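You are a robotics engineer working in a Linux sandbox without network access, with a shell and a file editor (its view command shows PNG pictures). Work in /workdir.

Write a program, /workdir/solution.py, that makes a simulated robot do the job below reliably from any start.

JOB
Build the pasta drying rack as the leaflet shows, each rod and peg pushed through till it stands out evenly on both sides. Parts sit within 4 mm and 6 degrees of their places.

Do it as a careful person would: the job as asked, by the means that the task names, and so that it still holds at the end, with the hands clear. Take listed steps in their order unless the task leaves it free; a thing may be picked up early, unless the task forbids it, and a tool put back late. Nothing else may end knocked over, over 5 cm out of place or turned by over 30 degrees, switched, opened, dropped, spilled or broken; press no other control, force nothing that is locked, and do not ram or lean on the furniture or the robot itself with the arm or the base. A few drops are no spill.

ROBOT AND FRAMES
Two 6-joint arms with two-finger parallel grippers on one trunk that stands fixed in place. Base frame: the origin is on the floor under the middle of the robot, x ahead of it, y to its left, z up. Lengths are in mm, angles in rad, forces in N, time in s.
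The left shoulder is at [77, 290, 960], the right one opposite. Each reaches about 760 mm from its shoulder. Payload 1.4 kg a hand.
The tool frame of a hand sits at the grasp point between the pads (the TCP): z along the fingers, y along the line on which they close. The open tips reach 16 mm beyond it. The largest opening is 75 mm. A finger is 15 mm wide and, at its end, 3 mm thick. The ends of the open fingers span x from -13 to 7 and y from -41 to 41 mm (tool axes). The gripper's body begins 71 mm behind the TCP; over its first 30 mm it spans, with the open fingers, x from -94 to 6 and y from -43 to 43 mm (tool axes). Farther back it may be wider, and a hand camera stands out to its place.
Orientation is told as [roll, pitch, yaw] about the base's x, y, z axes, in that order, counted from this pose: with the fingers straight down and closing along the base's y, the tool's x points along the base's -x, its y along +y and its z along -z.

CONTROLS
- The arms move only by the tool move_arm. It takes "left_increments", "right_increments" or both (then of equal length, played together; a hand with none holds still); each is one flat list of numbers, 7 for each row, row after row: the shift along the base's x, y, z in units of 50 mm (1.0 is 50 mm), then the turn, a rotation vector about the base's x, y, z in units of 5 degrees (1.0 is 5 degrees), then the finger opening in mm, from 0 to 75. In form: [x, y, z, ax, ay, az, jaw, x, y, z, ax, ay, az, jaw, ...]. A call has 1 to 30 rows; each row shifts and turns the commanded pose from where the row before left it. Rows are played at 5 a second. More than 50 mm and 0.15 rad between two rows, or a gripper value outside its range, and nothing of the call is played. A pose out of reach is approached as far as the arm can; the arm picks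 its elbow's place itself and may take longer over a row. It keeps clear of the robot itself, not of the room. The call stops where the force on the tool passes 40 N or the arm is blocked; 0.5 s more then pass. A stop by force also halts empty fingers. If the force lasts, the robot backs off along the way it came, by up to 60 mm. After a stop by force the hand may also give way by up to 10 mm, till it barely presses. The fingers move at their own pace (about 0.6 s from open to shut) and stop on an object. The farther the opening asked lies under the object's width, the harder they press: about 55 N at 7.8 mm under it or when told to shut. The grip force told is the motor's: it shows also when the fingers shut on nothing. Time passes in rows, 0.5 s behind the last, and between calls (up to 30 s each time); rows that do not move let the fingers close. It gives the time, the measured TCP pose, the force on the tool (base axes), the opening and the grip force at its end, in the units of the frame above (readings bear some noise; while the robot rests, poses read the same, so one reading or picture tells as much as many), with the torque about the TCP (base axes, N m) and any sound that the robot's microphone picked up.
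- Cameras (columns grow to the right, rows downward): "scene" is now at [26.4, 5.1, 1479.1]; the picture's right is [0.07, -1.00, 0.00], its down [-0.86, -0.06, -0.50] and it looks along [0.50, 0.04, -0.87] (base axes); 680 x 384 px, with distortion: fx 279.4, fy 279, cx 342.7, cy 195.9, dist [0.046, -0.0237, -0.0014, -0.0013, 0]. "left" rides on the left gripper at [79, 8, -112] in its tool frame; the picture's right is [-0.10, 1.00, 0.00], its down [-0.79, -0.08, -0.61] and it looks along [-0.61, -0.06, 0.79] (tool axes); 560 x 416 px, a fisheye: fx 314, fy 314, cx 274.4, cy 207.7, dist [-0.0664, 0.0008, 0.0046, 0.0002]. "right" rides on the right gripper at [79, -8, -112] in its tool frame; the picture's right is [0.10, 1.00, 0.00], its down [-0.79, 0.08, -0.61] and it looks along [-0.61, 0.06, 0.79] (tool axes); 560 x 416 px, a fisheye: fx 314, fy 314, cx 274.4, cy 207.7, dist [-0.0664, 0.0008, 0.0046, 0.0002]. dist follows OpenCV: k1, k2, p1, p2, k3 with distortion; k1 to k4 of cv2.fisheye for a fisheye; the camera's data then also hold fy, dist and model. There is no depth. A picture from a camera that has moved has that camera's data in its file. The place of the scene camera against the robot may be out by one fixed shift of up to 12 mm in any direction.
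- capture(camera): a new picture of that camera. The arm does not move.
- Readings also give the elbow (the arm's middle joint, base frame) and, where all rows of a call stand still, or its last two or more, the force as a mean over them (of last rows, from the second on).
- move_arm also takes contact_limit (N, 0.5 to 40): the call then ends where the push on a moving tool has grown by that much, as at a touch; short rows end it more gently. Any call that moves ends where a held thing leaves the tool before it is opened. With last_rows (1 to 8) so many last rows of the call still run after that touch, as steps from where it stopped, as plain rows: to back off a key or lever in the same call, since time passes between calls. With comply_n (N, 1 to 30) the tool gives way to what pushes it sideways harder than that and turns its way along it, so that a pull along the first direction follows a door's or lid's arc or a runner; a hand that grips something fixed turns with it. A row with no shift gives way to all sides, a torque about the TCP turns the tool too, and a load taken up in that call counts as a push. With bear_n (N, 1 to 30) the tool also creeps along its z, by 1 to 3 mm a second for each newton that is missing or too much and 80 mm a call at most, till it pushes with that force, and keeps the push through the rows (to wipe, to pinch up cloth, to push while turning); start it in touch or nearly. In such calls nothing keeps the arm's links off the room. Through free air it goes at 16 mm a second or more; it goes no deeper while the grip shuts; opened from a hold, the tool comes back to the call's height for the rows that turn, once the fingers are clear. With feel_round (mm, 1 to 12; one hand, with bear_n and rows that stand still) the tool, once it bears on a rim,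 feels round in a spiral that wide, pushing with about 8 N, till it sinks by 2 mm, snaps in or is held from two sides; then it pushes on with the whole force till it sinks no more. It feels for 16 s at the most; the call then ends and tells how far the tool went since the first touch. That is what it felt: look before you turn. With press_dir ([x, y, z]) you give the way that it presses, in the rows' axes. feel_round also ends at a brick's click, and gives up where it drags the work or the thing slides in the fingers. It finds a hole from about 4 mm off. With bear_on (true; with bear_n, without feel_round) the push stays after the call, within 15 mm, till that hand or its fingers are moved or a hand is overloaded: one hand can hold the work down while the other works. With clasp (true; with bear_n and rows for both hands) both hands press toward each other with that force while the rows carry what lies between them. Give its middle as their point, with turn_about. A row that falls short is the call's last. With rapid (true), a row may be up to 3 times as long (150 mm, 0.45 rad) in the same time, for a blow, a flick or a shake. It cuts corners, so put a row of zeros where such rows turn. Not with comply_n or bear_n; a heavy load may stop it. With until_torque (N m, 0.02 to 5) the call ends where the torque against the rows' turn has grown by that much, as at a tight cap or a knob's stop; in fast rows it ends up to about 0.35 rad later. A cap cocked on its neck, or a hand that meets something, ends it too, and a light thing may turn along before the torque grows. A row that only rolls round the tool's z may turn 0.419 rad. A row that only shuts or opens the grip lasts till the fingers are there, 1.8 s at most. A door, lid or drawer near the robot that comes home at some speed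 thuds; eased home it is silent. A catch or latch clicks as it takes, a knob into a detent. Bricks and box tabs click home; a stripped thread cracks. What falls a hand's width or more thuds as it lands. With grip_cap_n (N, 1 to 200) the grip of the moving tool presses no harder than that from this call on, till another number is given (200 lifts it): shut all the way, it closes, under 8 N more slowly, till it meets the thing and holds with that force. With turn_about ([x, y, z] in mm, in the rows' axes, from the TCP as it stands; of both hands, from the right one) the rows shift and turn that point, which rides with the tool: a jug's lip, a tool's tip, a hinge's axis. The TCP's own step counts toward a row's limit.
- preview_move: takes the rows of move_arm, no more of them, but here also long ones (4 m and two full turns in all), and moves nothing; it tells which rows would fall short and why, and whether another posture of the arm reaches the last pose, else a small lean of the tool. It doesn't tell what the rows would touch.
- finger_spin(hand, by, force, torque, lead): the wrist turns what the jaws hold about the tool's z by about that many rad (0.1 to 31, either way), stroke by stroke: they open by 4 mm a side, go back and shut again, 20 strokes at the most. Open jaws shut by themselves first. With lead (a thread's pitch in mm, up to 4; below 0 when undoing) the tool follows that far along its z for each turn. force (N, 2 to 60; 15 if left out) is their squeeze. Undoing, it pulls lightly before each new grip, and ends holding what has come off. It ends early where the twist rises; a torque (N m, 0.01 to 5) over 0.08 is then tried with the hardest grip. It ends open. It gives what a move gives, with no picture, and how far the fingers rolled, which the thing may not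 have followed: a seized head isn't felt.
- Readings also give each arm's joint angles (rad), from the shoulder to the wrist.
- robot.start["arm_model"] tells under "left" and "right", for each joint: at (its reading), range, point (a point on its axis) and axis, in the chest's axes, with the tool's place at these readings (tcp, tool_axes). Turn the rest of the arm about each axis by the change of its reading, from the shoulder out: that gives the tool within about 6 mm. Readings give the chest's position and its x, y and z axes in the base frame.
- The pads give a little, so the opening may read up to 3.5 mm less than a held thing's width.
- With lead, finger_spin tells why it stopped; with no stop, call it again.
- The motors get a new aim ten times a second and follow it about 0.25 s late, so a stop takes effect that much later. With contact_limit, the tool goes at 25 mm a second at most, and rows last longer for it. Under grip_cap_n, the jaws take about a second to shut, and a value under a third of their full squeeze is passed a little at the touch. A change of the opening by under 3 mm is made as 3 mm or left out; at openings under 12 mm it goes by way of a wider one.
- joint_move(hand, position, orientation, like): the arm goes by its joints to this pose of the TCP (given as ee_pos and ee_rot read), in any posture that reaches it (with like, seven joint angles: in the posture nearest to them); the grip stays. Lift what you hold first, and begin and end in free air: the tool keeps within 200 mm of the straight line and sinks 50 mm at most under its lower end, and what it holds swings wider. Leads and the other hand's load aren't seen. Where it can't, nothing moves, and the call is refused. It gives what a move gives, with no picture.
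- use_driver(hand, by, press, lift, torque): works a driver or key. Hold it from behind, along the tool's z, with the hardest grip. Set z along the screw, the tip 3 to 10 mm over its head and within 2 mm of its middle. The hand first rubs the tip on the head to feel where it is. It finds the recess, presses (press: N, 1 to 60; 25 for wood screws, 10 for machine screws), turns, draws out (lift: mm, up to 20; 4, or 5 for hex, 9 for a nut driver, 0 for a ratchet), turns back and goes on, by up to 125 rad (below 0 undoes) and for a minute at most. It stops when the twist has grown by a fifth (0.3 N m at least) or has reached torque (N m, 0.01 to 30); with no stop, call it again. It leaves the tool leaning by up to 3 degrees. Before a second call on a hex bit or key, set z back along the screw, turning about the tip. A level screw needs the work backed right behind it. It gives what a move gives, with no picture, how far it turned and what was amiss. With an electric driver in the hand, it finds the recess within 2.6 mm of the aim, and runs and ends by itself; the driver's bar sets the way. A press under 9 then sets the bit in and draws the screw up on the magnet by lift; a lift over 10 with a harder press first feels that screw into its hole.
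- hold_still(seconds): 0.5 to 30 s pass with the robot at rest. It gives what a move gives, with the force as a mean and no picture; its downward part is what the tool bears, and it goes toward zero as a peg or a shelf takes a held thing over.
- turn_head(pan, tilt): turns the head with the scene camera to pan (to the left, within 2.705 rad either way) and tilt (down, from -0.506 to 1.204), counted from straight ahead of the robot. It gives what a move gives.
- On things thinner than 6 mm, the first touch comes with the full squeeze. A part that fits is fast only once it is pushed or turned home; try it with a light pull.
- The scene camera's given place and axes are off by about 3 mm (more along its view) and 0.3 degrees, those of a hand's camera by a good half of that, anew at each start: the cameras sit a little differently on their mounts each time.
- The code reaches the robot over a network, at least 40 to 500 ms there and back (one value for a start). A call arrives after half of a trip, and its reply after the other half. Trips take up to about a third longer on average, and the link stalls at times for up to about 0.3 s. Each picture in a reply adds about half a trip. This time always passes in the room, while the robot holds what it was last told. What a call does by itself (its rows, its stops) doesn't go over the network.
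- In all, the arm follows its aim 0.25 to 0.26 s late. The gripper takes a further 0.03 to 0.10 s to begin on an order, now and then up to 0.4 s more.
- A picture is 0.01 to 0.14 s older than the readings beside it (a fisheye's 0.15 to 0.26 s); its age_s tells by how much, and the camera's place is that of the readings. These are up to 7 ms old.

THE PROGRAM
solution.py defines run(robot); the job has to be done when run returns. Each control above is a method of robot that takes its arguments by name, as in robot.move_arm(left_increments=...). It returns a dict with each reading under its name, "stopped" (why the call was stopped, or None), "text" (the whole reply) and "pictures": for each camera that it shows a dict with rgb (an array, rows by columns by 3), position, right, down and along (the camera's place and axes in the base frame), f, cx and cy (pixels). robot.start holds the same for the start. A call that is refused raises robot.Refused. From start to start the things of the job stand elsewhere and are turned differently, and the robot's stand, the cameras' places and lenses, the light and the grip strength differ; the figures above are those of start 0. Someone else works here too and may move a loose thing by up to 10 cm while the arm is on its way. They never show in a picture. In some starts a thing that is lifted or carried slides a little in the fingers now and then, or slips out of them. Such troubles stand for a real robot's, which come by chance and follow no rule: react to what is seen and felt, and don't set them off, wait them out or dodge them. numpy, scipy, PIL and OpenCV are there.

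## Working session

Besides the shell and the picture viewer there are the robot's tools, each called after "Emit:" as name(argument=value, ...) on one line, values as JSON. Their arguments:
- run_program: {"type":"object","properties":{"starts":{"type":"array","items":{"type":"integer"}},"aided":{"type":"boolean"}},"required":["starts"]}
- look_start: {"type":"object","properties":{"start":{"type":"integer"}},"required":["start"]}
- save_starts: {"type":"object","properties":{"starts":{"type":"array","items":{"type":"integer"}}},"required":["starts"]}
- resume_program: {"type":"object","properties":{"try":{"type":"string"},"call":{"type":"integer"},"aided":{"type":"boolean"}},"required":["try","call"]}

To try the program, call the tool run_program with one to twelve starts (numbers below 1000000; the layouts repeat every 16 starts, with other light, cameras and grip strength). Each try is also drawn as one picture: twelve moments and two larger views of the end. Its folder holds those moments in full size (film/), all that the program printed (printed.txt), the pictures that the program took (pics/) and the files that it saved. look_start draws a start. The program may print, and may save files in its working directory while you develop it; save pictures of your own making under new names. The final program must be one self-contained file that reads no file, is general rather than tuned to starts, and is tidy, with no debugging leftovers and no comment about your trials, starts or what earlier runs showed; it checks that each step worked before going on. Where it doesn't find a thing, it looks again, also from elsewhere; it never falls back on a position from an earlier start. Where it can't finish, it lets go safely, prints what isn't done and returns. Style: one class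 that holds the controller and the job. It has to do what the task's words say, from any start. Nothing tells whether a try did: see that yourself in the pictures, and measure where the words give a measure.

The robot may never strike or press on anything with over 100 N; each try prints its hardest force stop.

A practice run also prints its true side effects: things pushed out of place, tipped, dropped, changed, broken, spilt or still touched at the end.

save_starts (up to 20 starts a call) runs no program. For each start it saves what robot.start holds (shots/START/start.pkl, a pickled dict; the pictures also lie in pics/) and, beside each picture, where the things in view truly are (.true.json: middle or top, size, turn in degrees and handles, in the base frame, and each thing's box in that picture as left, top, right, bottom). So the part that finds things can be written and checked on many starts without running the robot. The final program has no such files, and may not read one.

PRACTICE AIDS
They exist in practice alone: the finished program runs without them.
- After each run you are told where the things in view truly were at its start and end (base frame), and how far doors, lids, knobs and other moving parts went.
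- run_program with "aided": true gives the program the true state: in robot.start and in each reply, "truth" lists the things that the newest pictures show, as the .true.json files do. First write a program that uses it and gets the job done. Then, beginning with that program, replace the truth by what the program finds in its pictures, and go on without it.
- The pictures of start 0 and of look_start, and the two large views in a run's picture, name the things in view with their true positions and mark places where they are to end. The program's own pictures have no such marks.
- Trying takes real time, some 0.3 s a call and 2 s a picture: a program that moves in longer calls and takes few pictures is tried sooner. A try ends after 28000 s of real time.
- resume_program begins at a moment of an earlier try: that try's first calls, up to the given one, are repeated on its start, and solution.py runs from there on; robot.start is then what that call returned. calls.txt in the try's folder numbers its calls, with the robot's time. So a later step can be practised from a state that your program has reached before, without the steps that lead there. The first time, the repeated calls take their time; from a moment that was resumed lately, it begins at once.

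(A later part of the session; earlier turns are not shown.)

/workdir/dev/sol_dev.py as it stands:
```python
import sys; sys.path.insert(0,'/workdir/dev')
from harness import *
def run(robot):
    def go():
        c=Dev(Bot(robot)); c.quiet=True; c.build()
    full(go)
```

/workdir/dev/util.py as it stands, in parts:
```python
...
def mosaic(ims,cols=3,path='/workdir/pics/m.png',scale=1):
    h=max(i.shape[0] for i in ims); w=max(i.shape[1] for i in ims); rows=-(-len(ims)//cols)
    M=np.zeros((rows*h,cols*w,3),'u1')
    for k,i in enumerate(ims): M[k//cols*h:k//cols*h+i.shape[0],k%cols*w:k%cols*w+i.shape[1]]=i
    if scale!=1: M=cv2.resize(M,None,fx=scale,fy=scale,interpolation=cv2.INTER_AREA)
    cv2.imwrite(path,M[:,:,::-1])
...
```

View /workdir/runs/060_start320/film.png

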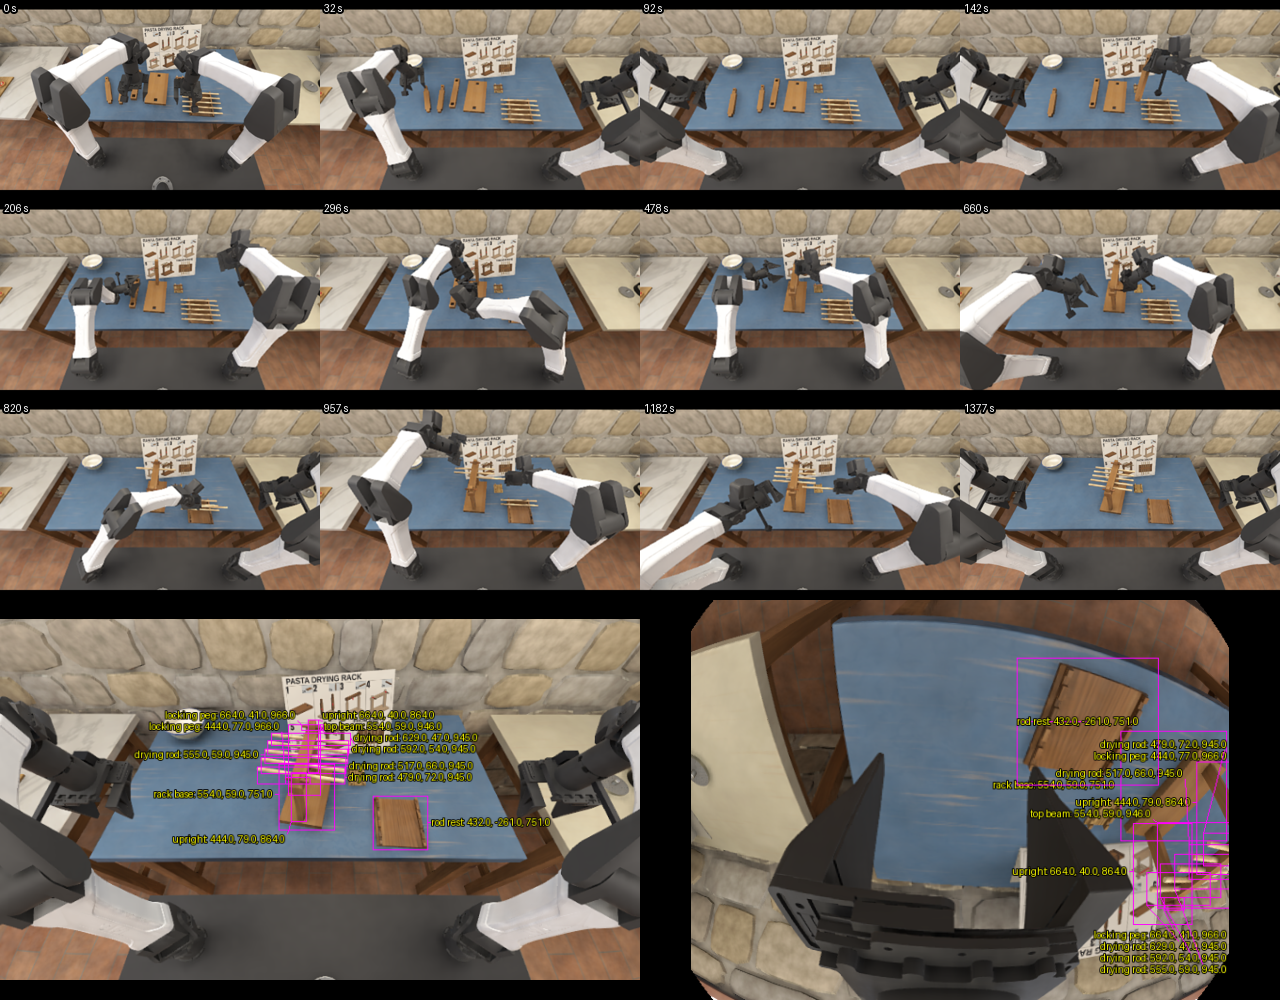

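View /workdir/runs/060_start324/film.png

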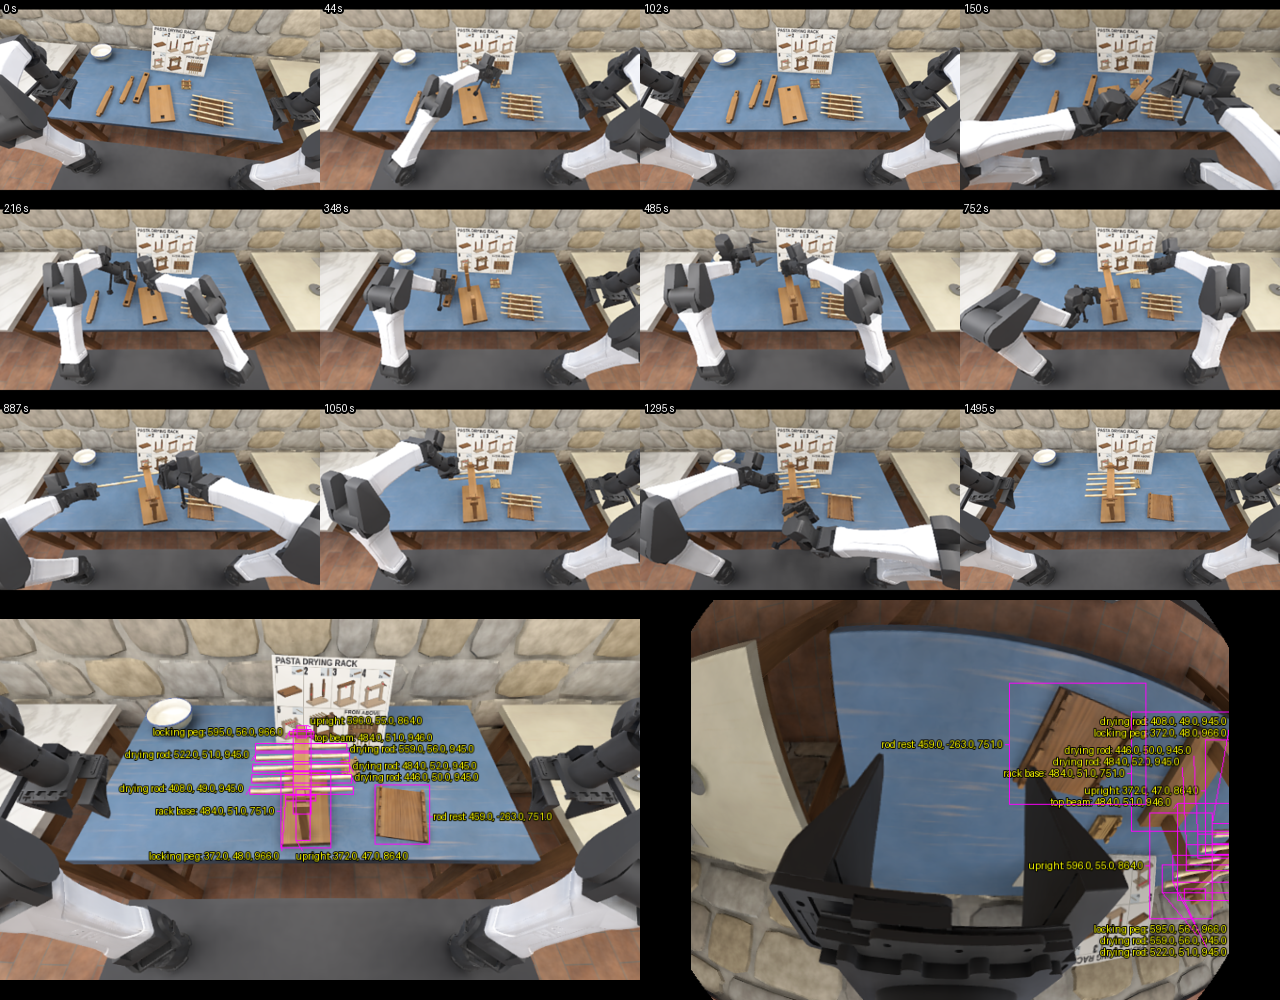

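```bash
cd /workdir; ls runs/060_start326; sed -n 200,204p runs/060_start326/calls.txt | cut -c1-400; cp dev/sol_dev.py solution.py
```

```text
calls.txt
film
film.png
pics
printed.txt
solution.py
200 532.8 s move_arm
201 533.2 s capture
202 542.8 s move_arm
203 544.1 s move_arm
204 544.4 s capture
```

Emit:
run_program(starts=[326,320,324])

```text
start 326: the program ran to its end; ended at 1630 s after 734 calls; force stops 0; side effects: none; picture: runs/061_start326/film.png
truly, at the start (base frame, mm): rack base middle [557.0, -41.0, 751.0], turned 104.0 degrees; top beam middle [509.0, 122.0, 754.0], turned -81.0 degrees; upright middle [528.0, 214.0, 751.0], turned 5.0 degrees; locking peg middle [639.0, -253.0, 761.0], turned -97.0 degrees; upright middle [544.0, 313.0, 751.0], turned -11.0 degrees; locking peg middle [678.0, -257.0, 761.0], turned -97.0 degrees; drying rod middle [416.0, -336.0, 762.0], turned -92.0 degrees; drying rod middle [454.0, -337.0, 762.0], turned -92.0 degrees; drying rod middle [492.0, -339.0, 762.0], turned -92.0 degrees; drying rod middle [529.0, -340.0, 762.0], turned -92.0 degrees; drying rod middle [567.0, -341.0, 762.0], turned -92.0 degrees; rod rest middle [492.0, -339.0, 751.0], turned -92.0 degrees
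truly, at the end (base frame, mm): rack base middle [557.0, -42.0, 751.0], turned 104.0 degrees; top beam middle [558.0, -41.0, 946.0], turned -76.0 degrees; upright middle [449.0, -69.0, 864.0], turned -76.0 degrees; locking peg middle [666.0, -16.0, 966.0], turned -76.0 degrees; upright middle [666.0, -14.0, 864.0], turned -76.0 degrees; locking peg middle [449.0, -70.0, 966.0], turned -76.0 degrees; drying rod middle [631.0, -22.0, 945.0], turned -76.0 degrees; drying rod middle [595.0, -32.0, 945.0], turned -76.0 degrees; drying rod middle [558.0, -43.0, 945.0], turned -76.0 degrees; drying rod middle [521.0, -51.0, 945.0], turned -76.0 degrees; drying rod middle [484.0, -58.0, 945.0], turned -76.0 degrees; rod rest middle [492.0, -338.0, 751.0], turned -92.0 degrees
[31] STOPPED move_arm stopped in row 8 (left hand): the held thing left the tool; the commanded pose is now the measured one
Trouble: the left arm was stopped on its way (stopped in row 8 (left hand): the held thing left the tool; the commanded pose is now the measured one).
The rack is built.
real 1119 s

start 320: the program ran to its end; ended at 1335 s after 648 calls; force stops 0; side effects: none; picture: runs/061_start320/film.png
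truly, at the start (base frame, mm): rack base middle [559.0, 46.0, 751.0], turned -95.0 degrees; top beam middle [587.0, 208.0, 754.0], turned -92.0 degrees; upright middle [537.0, 305.0, 751.0], turned 6.0 degrees; locking peg middle [613.0, -128.0, 761.0], turned -89.0 degrees; upright middle [534.0, 408.0, 751.0], turned 20.0 degrees; locking peg middle [653.0, -128.0, 761.0], turned -89.0 degrees; drying rod middle [356.0, -257.0, 762.0], turned -93.0 degrees; drying rod middle [394.0, -259.0, 762.0], turned -93.0 degrees; drying rod middle [432.0, -261.0, 762.0], turned -93.0 degrees; drying rod middle [470.0, -263.0, 762.0], turned -93.0 degrees; drying rod middle [508.0, -265.0, 762.0], turned -93.0 degrees; rod rest middle [432.0, -261.0, 751.0], turned -93.0 degrees; peg rest middle [633.0, -128.0, 750.0], turned -89.0 degrees
truly, at the end (base frame, mm): rack base middle [559.0, 46.0, 751.0], turned -95.0 degrees; top beam middle [559.0, 47.0, 946.0], turned -95.0 degrees; upright middle [447.0, 55.0, 864.0], turned -95.0 degrees; locking peg middle [670.0, 37.0, 966.0], turned -96.0 degrees; upright middle [671.0, 38.0, 864.0], turned -95.0 degrees; locking peg middle [447.0, 56.0, 966.0], turned -94.0 degrees; drying rod middle [636.0, 40.0, 945.0], turned -95.0 degrees; drying rod middle [597.0, 44.0, 945.0], turned -95.0 degrees; drying rod middle [559.0, 47.0, 945.0], turned -94.0 degrees; drying rod middle [522.0, 49.0, 945.0], turned -95.0 degrees; drying rod middle [484.0, 53.0, 946.0], turned -95.0 degrees; rod rest middle [432.0, -261.0, 751.0], turned -93.0 degrees
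Trouble: the rod 0 cannot be seen in the expected place.
The rack is built.
real 994 s

start 324: the program ran to its end; ended at 1635 s after 731 calls; force stops 0; side effects: none; picture: runs/061_start324/film.png
truly, at the start (base frame, mm): rack base middle [479.0, 59.0, 751.0], turned -78.0 degrees; top beam middle [591.0, 211.0, 754.0], turned -96.0 degrees; upright middle [563.0, 310.0, 751.0], turned -4.0 degrees; locking peg middle [638.0, -107.0, 761.0], turned -87.0 degrees; upright middle [455.0, 428.0, 751.0], turned -1.0 degrees; locking peg middle [678.0, -105.0, 761.0], turned -87.0 degrees; drying rod middle [387.0, -254.0, 762.0], turned -98.0 degrees; drying rod middle [424.0, -259.0, 762.0], turned -98.0 degrees; drying rod middle [462.0, -265.0, 762.0], turned -98.0 degrees; drying rod middle [499.0, -270.0, 762.0], turned -98.0 degrees; drying rod middle [537.0, -275.0, 762.0], turned -98.0 degrees; rod rest middle [462.0, -265.0, 751.0], turned -98.0 degrees
truly, at the end (base frame, mm): rack base middle [479.0, 59.0, 751.0], turned -78.0 degrees; top beam middle [479.0, 59.0, 946.0], turned -78.0 degrees; upright middle [369.0, 35.0, 864.0], turned -79.0 degrees; locking peg middle [589.0, 81.0, 966.0], turned -78.0 degrees; upright middle [589.0, 82.0, 864.0], turned -78.0 degrees; locking peg middle [369.0, 35.0, 966.0], turned -81.0 degrees; drying rod middle [553.0, 74.0, 945.0], turned -78.0 degrees; drying rod middle [405.0, 42.0, 945.0], turned -77.0 degrees; drying rod middle [516.0, 67.0, 945.0], turned -78.0 degrees; drying rod middle [480.0, 58.0, 945.0], turned -78.0 degrees; drying rod middle [443.0, 50.0, 945.0], turned -78.0 degrees; rod rest middle [462.0, -264.0, 751.0], turned -98.0 degrees
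Trouble: the beam cannot be seen in the expected place.
Trouble: the rod 4 cannot be seen in the expected place.
Trouble: the rod 1 cannot be seen in the expected place.
Trouble: the rod 4 cannot be seen in the expected place.
The rack is built.
real 1181 s
```

```bash
cd /workdir; cp dev/final_060.py solution.py; cd dev; cat > t75.py <<'EOF'
"""hand pictures of a run between two calls: t75.py RUN first last [cam] [scale] [cols]"""
import sys,glob,cv2,os,numpy as np
from util import mosaic
d,a,b=sys.argv[1],int(sys.argv[2]),int(sys.argv[3]); cam=sys.argv[4] if len(sys.argv)>4 else '*'; s=float(sys.argv[5]) if len(sys.argv)>5 else .45
ims=[]
for f in sorted(glob.glob(f'/workdir/runs/{d}/pics/*_{cam}.png')):
    n=int(os.path.basename(f).split('_')[0])
    if a<=n<=b and 'scene' not in f:
        im=cv2.resize(cv2.imread(f)[::-1,::-1,::-1],None,fx=s,fy=s,interpolation=cv2.INTER_AREA).copy(); cv2.putText(im,os.path.basename(f)[:5],(5,16),0,0.55,(255,255,0),2); ims.append(im)
print(len(ims)); mosaic(ims,int(sys.argv[6]) if len(sys.argv)>6 else 6)
EOF
python t75.py 060_start326 190 275
```

```text
35
```

View /workdir/pics/m.png

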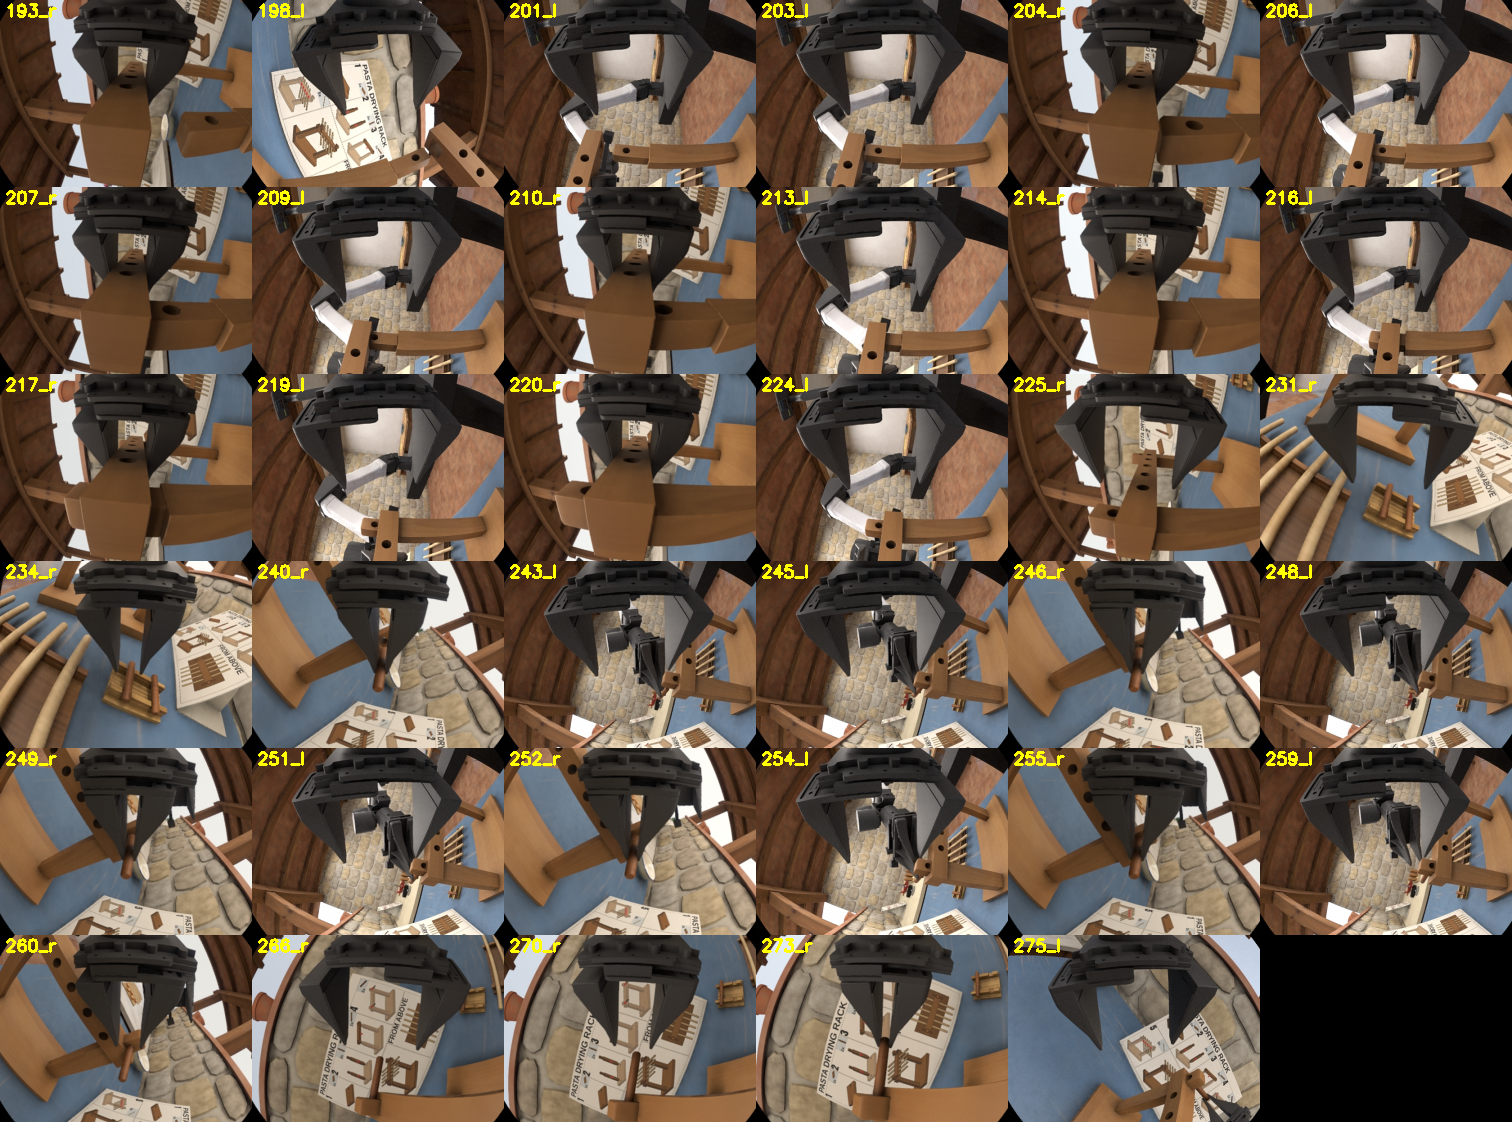

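```bash
cd /workdir/dev; python t75.py 060_start326 296 392 '*' 0.42 7
```

```text
39
```

View /workdir/pics/m.png

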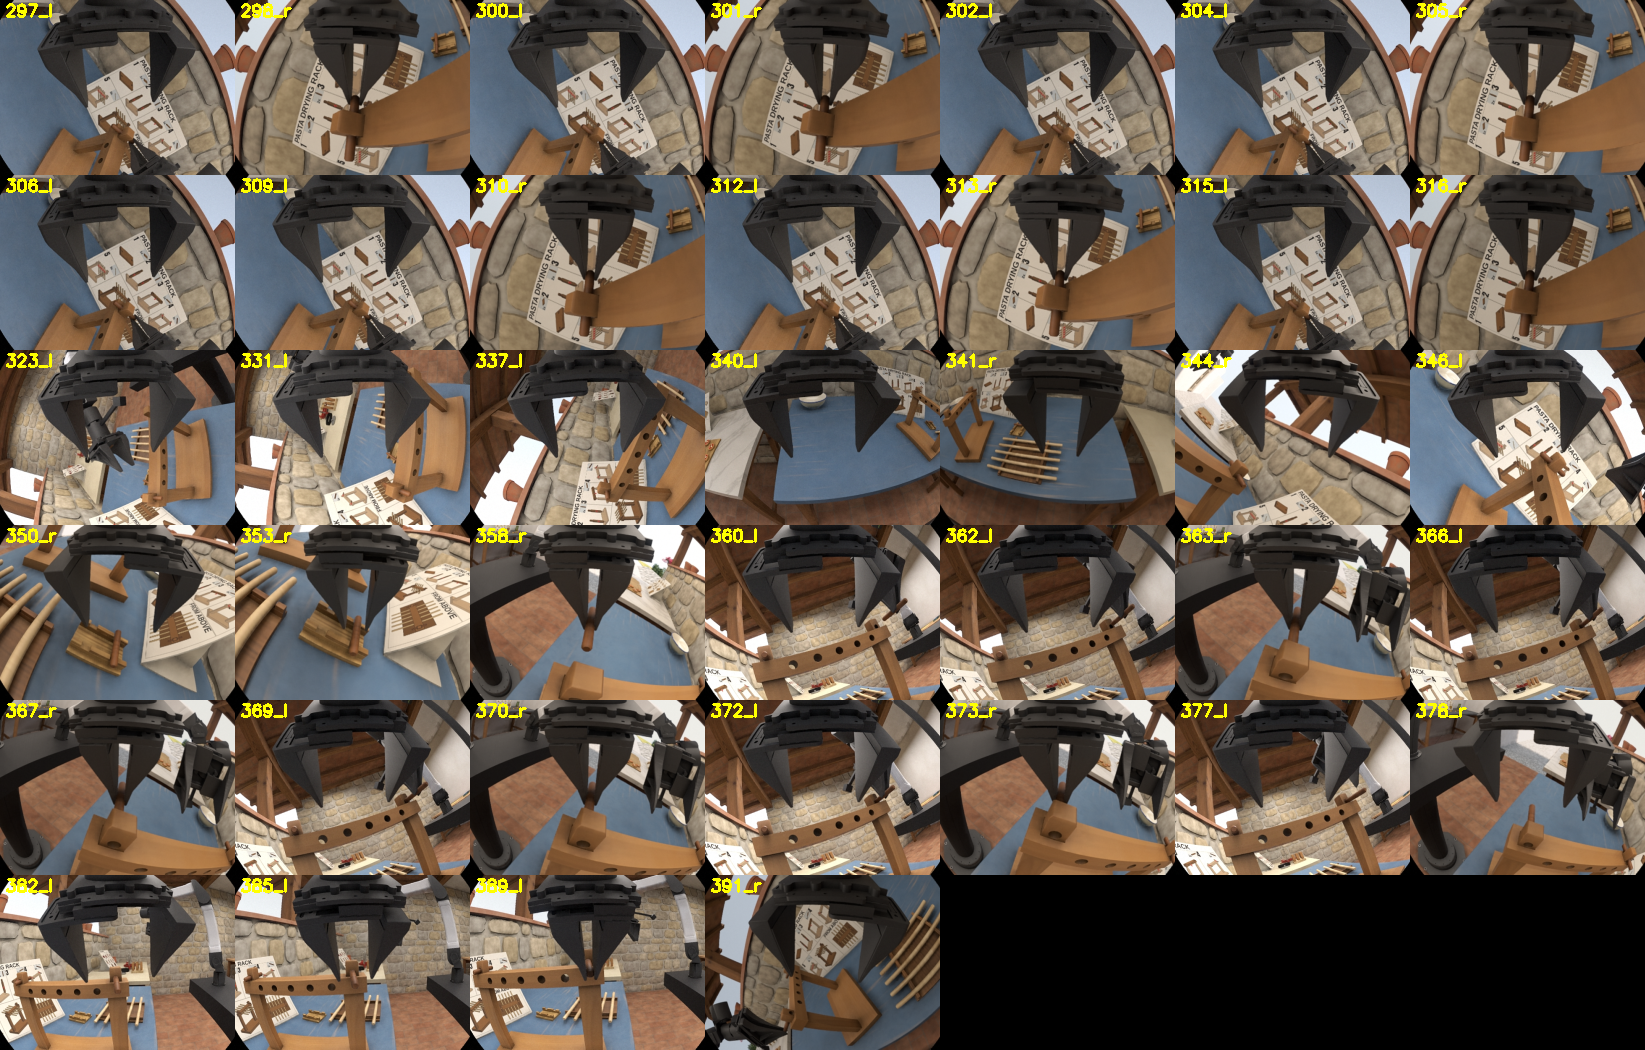

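```bash
cd /workdir/dev; for r in 060_start320 060_start324; do python - $r <<'EOF'
import sys,glob,os
d=sys.argv[1]
print(d,' '.join(os.path.basename(f)[:5] for f in sorted(glob.glob(f'/workdir/runs/{d}/pics/*.png')) if int(os.path.basename(f)[:3])>330))
EOF
done; grep -n "Trouble\|DONE" ../runs/059_start306/log.txt | head -20; sed -n '/^\[193\]/,/^\[206\]/p' ../runs/059_start306/log.txt | cut -c1-200 | head -30
```

```text
060_start320 331_l 334_l 338_l 339_r 341_l 342_r 345_l 346_r 349_r 351_l 357_l 360_l 367_l 370_r 372_r 374_r 375_l 377_r 378_l 380_r 381_l 384_r 385_l 387_r 388_l 390_r 391_l 394_r 395_l 398_l 399_r 405_l 408_l 415_l 417_r 419_r 421_r 423_r 424_l 426_r 427_l 429_r 430_l 434_r 435_l 437_r 438_l 440_r 441_l 443_r 444_l 447_l 448_r 452_r 455_r 461_r 465_l 467_l 470_l 472_l 473_r 475_l 476_r 478_l 479_r 482_l 483_r 485_l 486_r 488_l 489_r 491_l 492_r 494_l 495_r 497_l 498_r 500_l 501_r 503_l 504_r 506_l 508_l 509_r 511_l 512_r 515_l 516_r 518_l 519_r 522_l 523_r 525_l 526_r 528_l 529_r 532_l 533_r 538_r 541_r 546_r 550_l 552_l 554_l 555_r 557_l 558_r 560_l 561_r 563_l 564_r 567_l 568_r 570_l 571_r 573_l 574_r 576_l 577_r 580_l 581_r 586_r 589_r 594_r 596_l 598_l 600_l 602_l 603_r 605_l 606_r 608_l 609_r 611_l 612_r 614_l 615_r 619_l 620_r 622_l 623_r 625_l 626_r 629_l 630_r 632_l 633_r 636_l 637_r 639_l 640_r 644_l 649_r 652_l 654_l 656_l 658_l 659_r 661_l 662_r 664_l 665_r 667_l 668_r 671_l 672_r 674_l 675_r 677_l 678_r 680_l 681_r 684_r 685_l 686_r 687_l 688_l 689_r 690_r 691_l 694_l 698_r 700_l 701_l 702_r 704_r 706_l 707_l 708_r 710_r 711_l 712_r 713_l 714_r 716_r
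060_start324 332_l 335_l 338_r 340_r 343_r 348_r 349_l 352_r 353_l 356_r 357_l 360_r 361_l 364_r 368_r 374_r 379_l 381_l 383_l 385_l 386_r 388_l 389_r 391_l 392_r 394_l 395_r 397_l 398_r 400_l 401_r 403_l 404_r 407_l 408_r 411_l 412_r 414_l 415_r 417_l 418_r 420_l 421_r 424_l 425_r 432_l 435_l 443_l 448_r 450_r 452_r 454_r 455_l 457_r 458_l 460_r 461_l 463_r 464_l 467_r 468_l 470_r 471_l 473_r 474_l 476_r 477_l 480_r 481_l 483_r 484_l 488_r 492_l 495_r 499_r 501_r 503_r 504_l 506_r 507_l 509_r 510_l 514_r 515_l 517_r 518_l 520_r 521_l 523_r 524_l 527_r 528_l 535_l 538_l 545_l 549_r 551_r 554_r 556_r 557_l 559_r 560_l 562_r 563_l 566_r 567_l 569_r 570_l 572_r 573_l 575_r 576_l 579_r 580_l 587_l 590_l 596_l 600_r 602_r 604_r 606_r 607_l 609_r 610_l 612_r 613_l 615_r 616_l 618_r 619_l 621_r 622_l 625_r 626_l 628_r 629_l 631_r 632_l 634_r 635_l 638_r 639_l 641_r 642_l 644_r 645_l 647_r 648_l 650_r 651_l 655_r 656_l 661_r 663_r 669_r 673_l 676_l 678_l 679_r 681_l 682_r 683_l 685_l 686_r 688_l 689_r 691_l 692_r 695_l 696_r 698_l 699_r 701_l 702_r 705_l 706_r 708_l 709_r 711_l 712_r 714_l 715_r 717_l 718_r 720_l 721_r 724_r 725_l 727_r 728_l 730_l 731_l 732_r 735_r 736_r 737_l 739_l 740_r 741_l 743_l 744_r 745_l 746_r 747_l 749_l 750_l 751_r
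24:[52] DONE upright 0 t=125 real=106
40:[84] DONE upright 1 t=188 real=169
67:[133] DONE beam t=280 real=264
109:Trouble: the peg 0 cannot be taken.
112:Trouble: the peg 0 cannot be taken.
115:Trouble: the peg 0 cannot be taken.
118:Trouble: the peg 0 cannot be taken.
122:Trouble: the peg 0 cannot be taken.
124:Trouble: the peg 0 cannot be taken.
133:[237] DONE peg 0 t=580 real=571
177:[302] DONE peg 1 t=712 real=717
209:[352] DONE rod 1 t=812 real=836
246:[400] DONE rod 2 t=899 real=952
302:[470] DONE rod 3 t=1010 real=1118
332:[520] DONE rod 4 t=1100 real=1227
377:[576] DONE rod 0 t=1204 real=1337
384:[578] DONE peg 0 t=1204 real=1340
391:[580] DONE peg 1 t=1204 real=1343
400:[584] DONE rod 1 t=1214 real=1352
407:[586] DONE rod 2 t=1214 real=1356
[193] swivel peg 0 -11 [ 0.43 71.15] [ 0.81 52.84]
[194] tip peg 0 [-0.05 46.79 -8.41] [-8.   -0.19  0.01] [0.17 0.24 1.08]
[194] drive 0.0 1.7303156811304419 -0.7869035053602786 [0. 0. 0.]
[194] tip peg 0 [-0.05 46.79 -8.41] [-8.   -0.19  0.01] [0.17 0.24 1.08]
[196] tip peg 0 [-0.05 46.79 -8.41] [-8.   -0.18  0.01] [0.17 0.24 1.08]
Trouble: the peg 0 cannot be taken.
[200] see left bae:0.55/644 bem:0.65/625 up0:0.74/255 pe0:0.46/99
[204] tip peg 0 [ 0.12 47.69 -7.05] [-6.11 -0.09 -0.43] [2.01 2.14 0.53]
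Trouble: the peg 0 cannot be taken.
[207] see left bae:0.72/705 bem:0.90/635 up0:0.72/224 pe0:0.50/93
[209] tip peg 0 [  0.19  48.15 -10.49] [-11.63  -0.37  -0.08] [1.15 0.71 1.08]
Trouble: the peg 0 cannot be taken.
[212] see left bae:0.69/778 bem:0.93/702 up0:0.75/202 pe0:0.48/105
[214] tip peg 0 [  0.36  48.56 -11.18] [-12.9   -0.41  -0.65] [1.27 0.78 1.09]
Trouble: the peg 0 cannot be taken.
[217] slide peg 0 -16.333333333333332 [ 5.83 14.52] [-4.46 -8.71] False
[217] see left bae:0.96/742 bem:0.94/496 pe0:0.63/69
[219] tip peg 0 [ 1.09 48.39 -6.98] [-5.43  0.01 -2.02] [1.5  1.6  0.72]
Trouble: the peg 0 cannot be taken.
[224] tip peg 0 [-0.26 45.14 -4.23] [-2.25  0.01 -1.43] [1.01 1.43 1.29]
Trouble: the peg 0 cannot be taken.
[227] see left bae:0.91/726 bem:0.92/1018 pe0:0.68/67
[229] tip peg 0 [ 1.17 43.65 -2.36] [ 0.14  0.05 -4.34] [1.12 1.33 1.12]
[230] inspect peg 0 [] [0. 0. 0.]
[231] inspect peg 0 [] [ 0.68 37.1   5.66]
[234] see right bem:0.93/552 pe0:0.39/124
[234] inspect peg 0 ['peg 0'] [  0.39 123.69   1.66]
[237] inspect peg 0 [] [  1.   126.05  23.72]
[237] tip peg 0 [-0.61 46.46 -1.14] [-0.52  0.   -0.23] [0.47 0.61 1.17]
[237] DONE peg 0 t=580 real=571
```

```bash
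cd /workdir/dev; python t75.py 060_start320 465 512 l 0.6 5; cp ../pics/m.png ../pics/m1.png; python t75.py 060_start324 600 652 r 0.6 5
```

```text
0
0Traceback (most recent call last):
  File "/workdir/dev/t75.py", line 10, in <module>
    print(len(ims)); mosaic(ims,int(sys.argv[6]) if len(sys.argv)>6 else 6)
                     ~~~~~~^^^^^^^^^^^^^^^^^^^^^^^^^^^^^^^^^^^^^^^^^^^^^^^^
  File "/workdir/dev/util.py", line 30, in mosaic
    h=max(i.shape[0] for i in ims); w=max(i.shape[1] for i in ims); rows=-(-len(ims)//cols)
ValueError: max() iterable argument is empty
Traceback (most recent call last):
  File "/workdir/dev/t75.py", line 10, in <module>
    print(len(ims)); mosaic(ims,int(sys.argv[6]) if len(sys.argv)>6 else 6)
                     ~~~~~~^^^^^^^^^^^^^^^^^^^^^^^^^^^^^^^^^^^^^^^^^^^^^^^^
  File "/workdir/dev/util.py", line 30, in mosaic
    h=max(i.shape[0] for i in ims); w=max(i.shape[1] for i in ims); rows=-(-len(ims)//cols)
ValueError: max() iterable argument is empty
```

View /workdir/pics/m1.png

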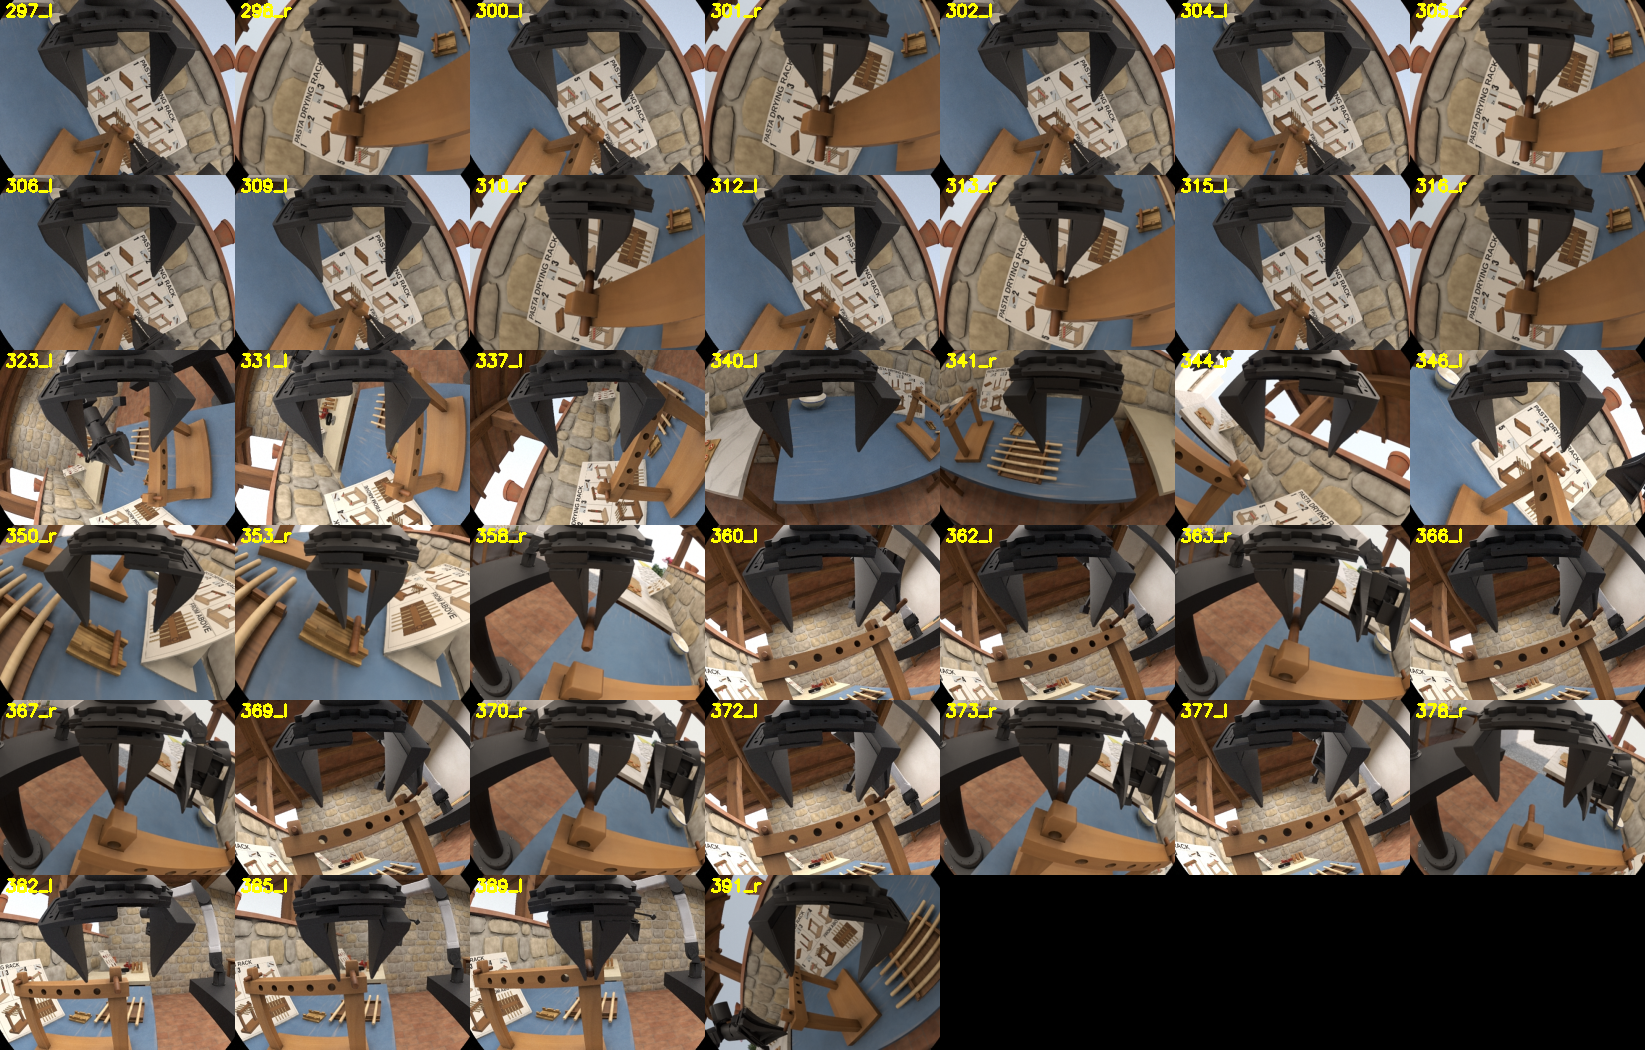

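View /workdir/pics/m.png

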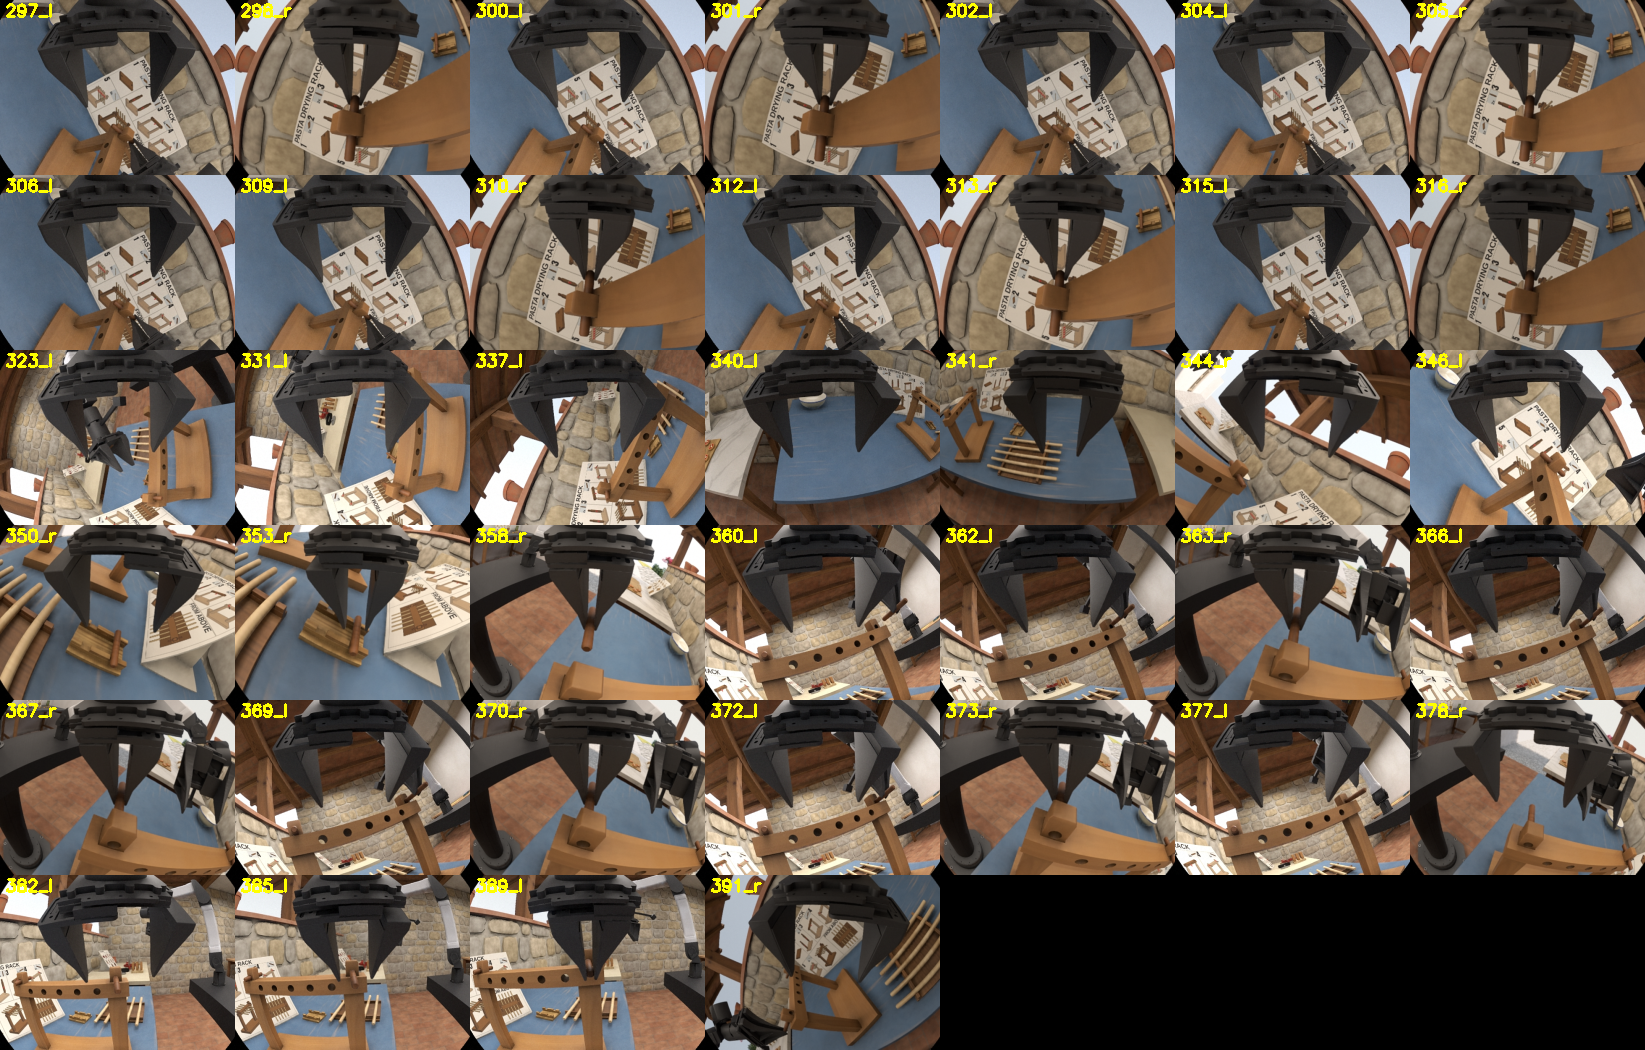

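```bash
cd /workdir/dev; python t75.py 060_start320 465 512 left 0.55 5 && cp ../pics/m.png ../pics/m1.png; python t75.py 060_start324 600 665 right 0.55 5
```

```text
17
21
```

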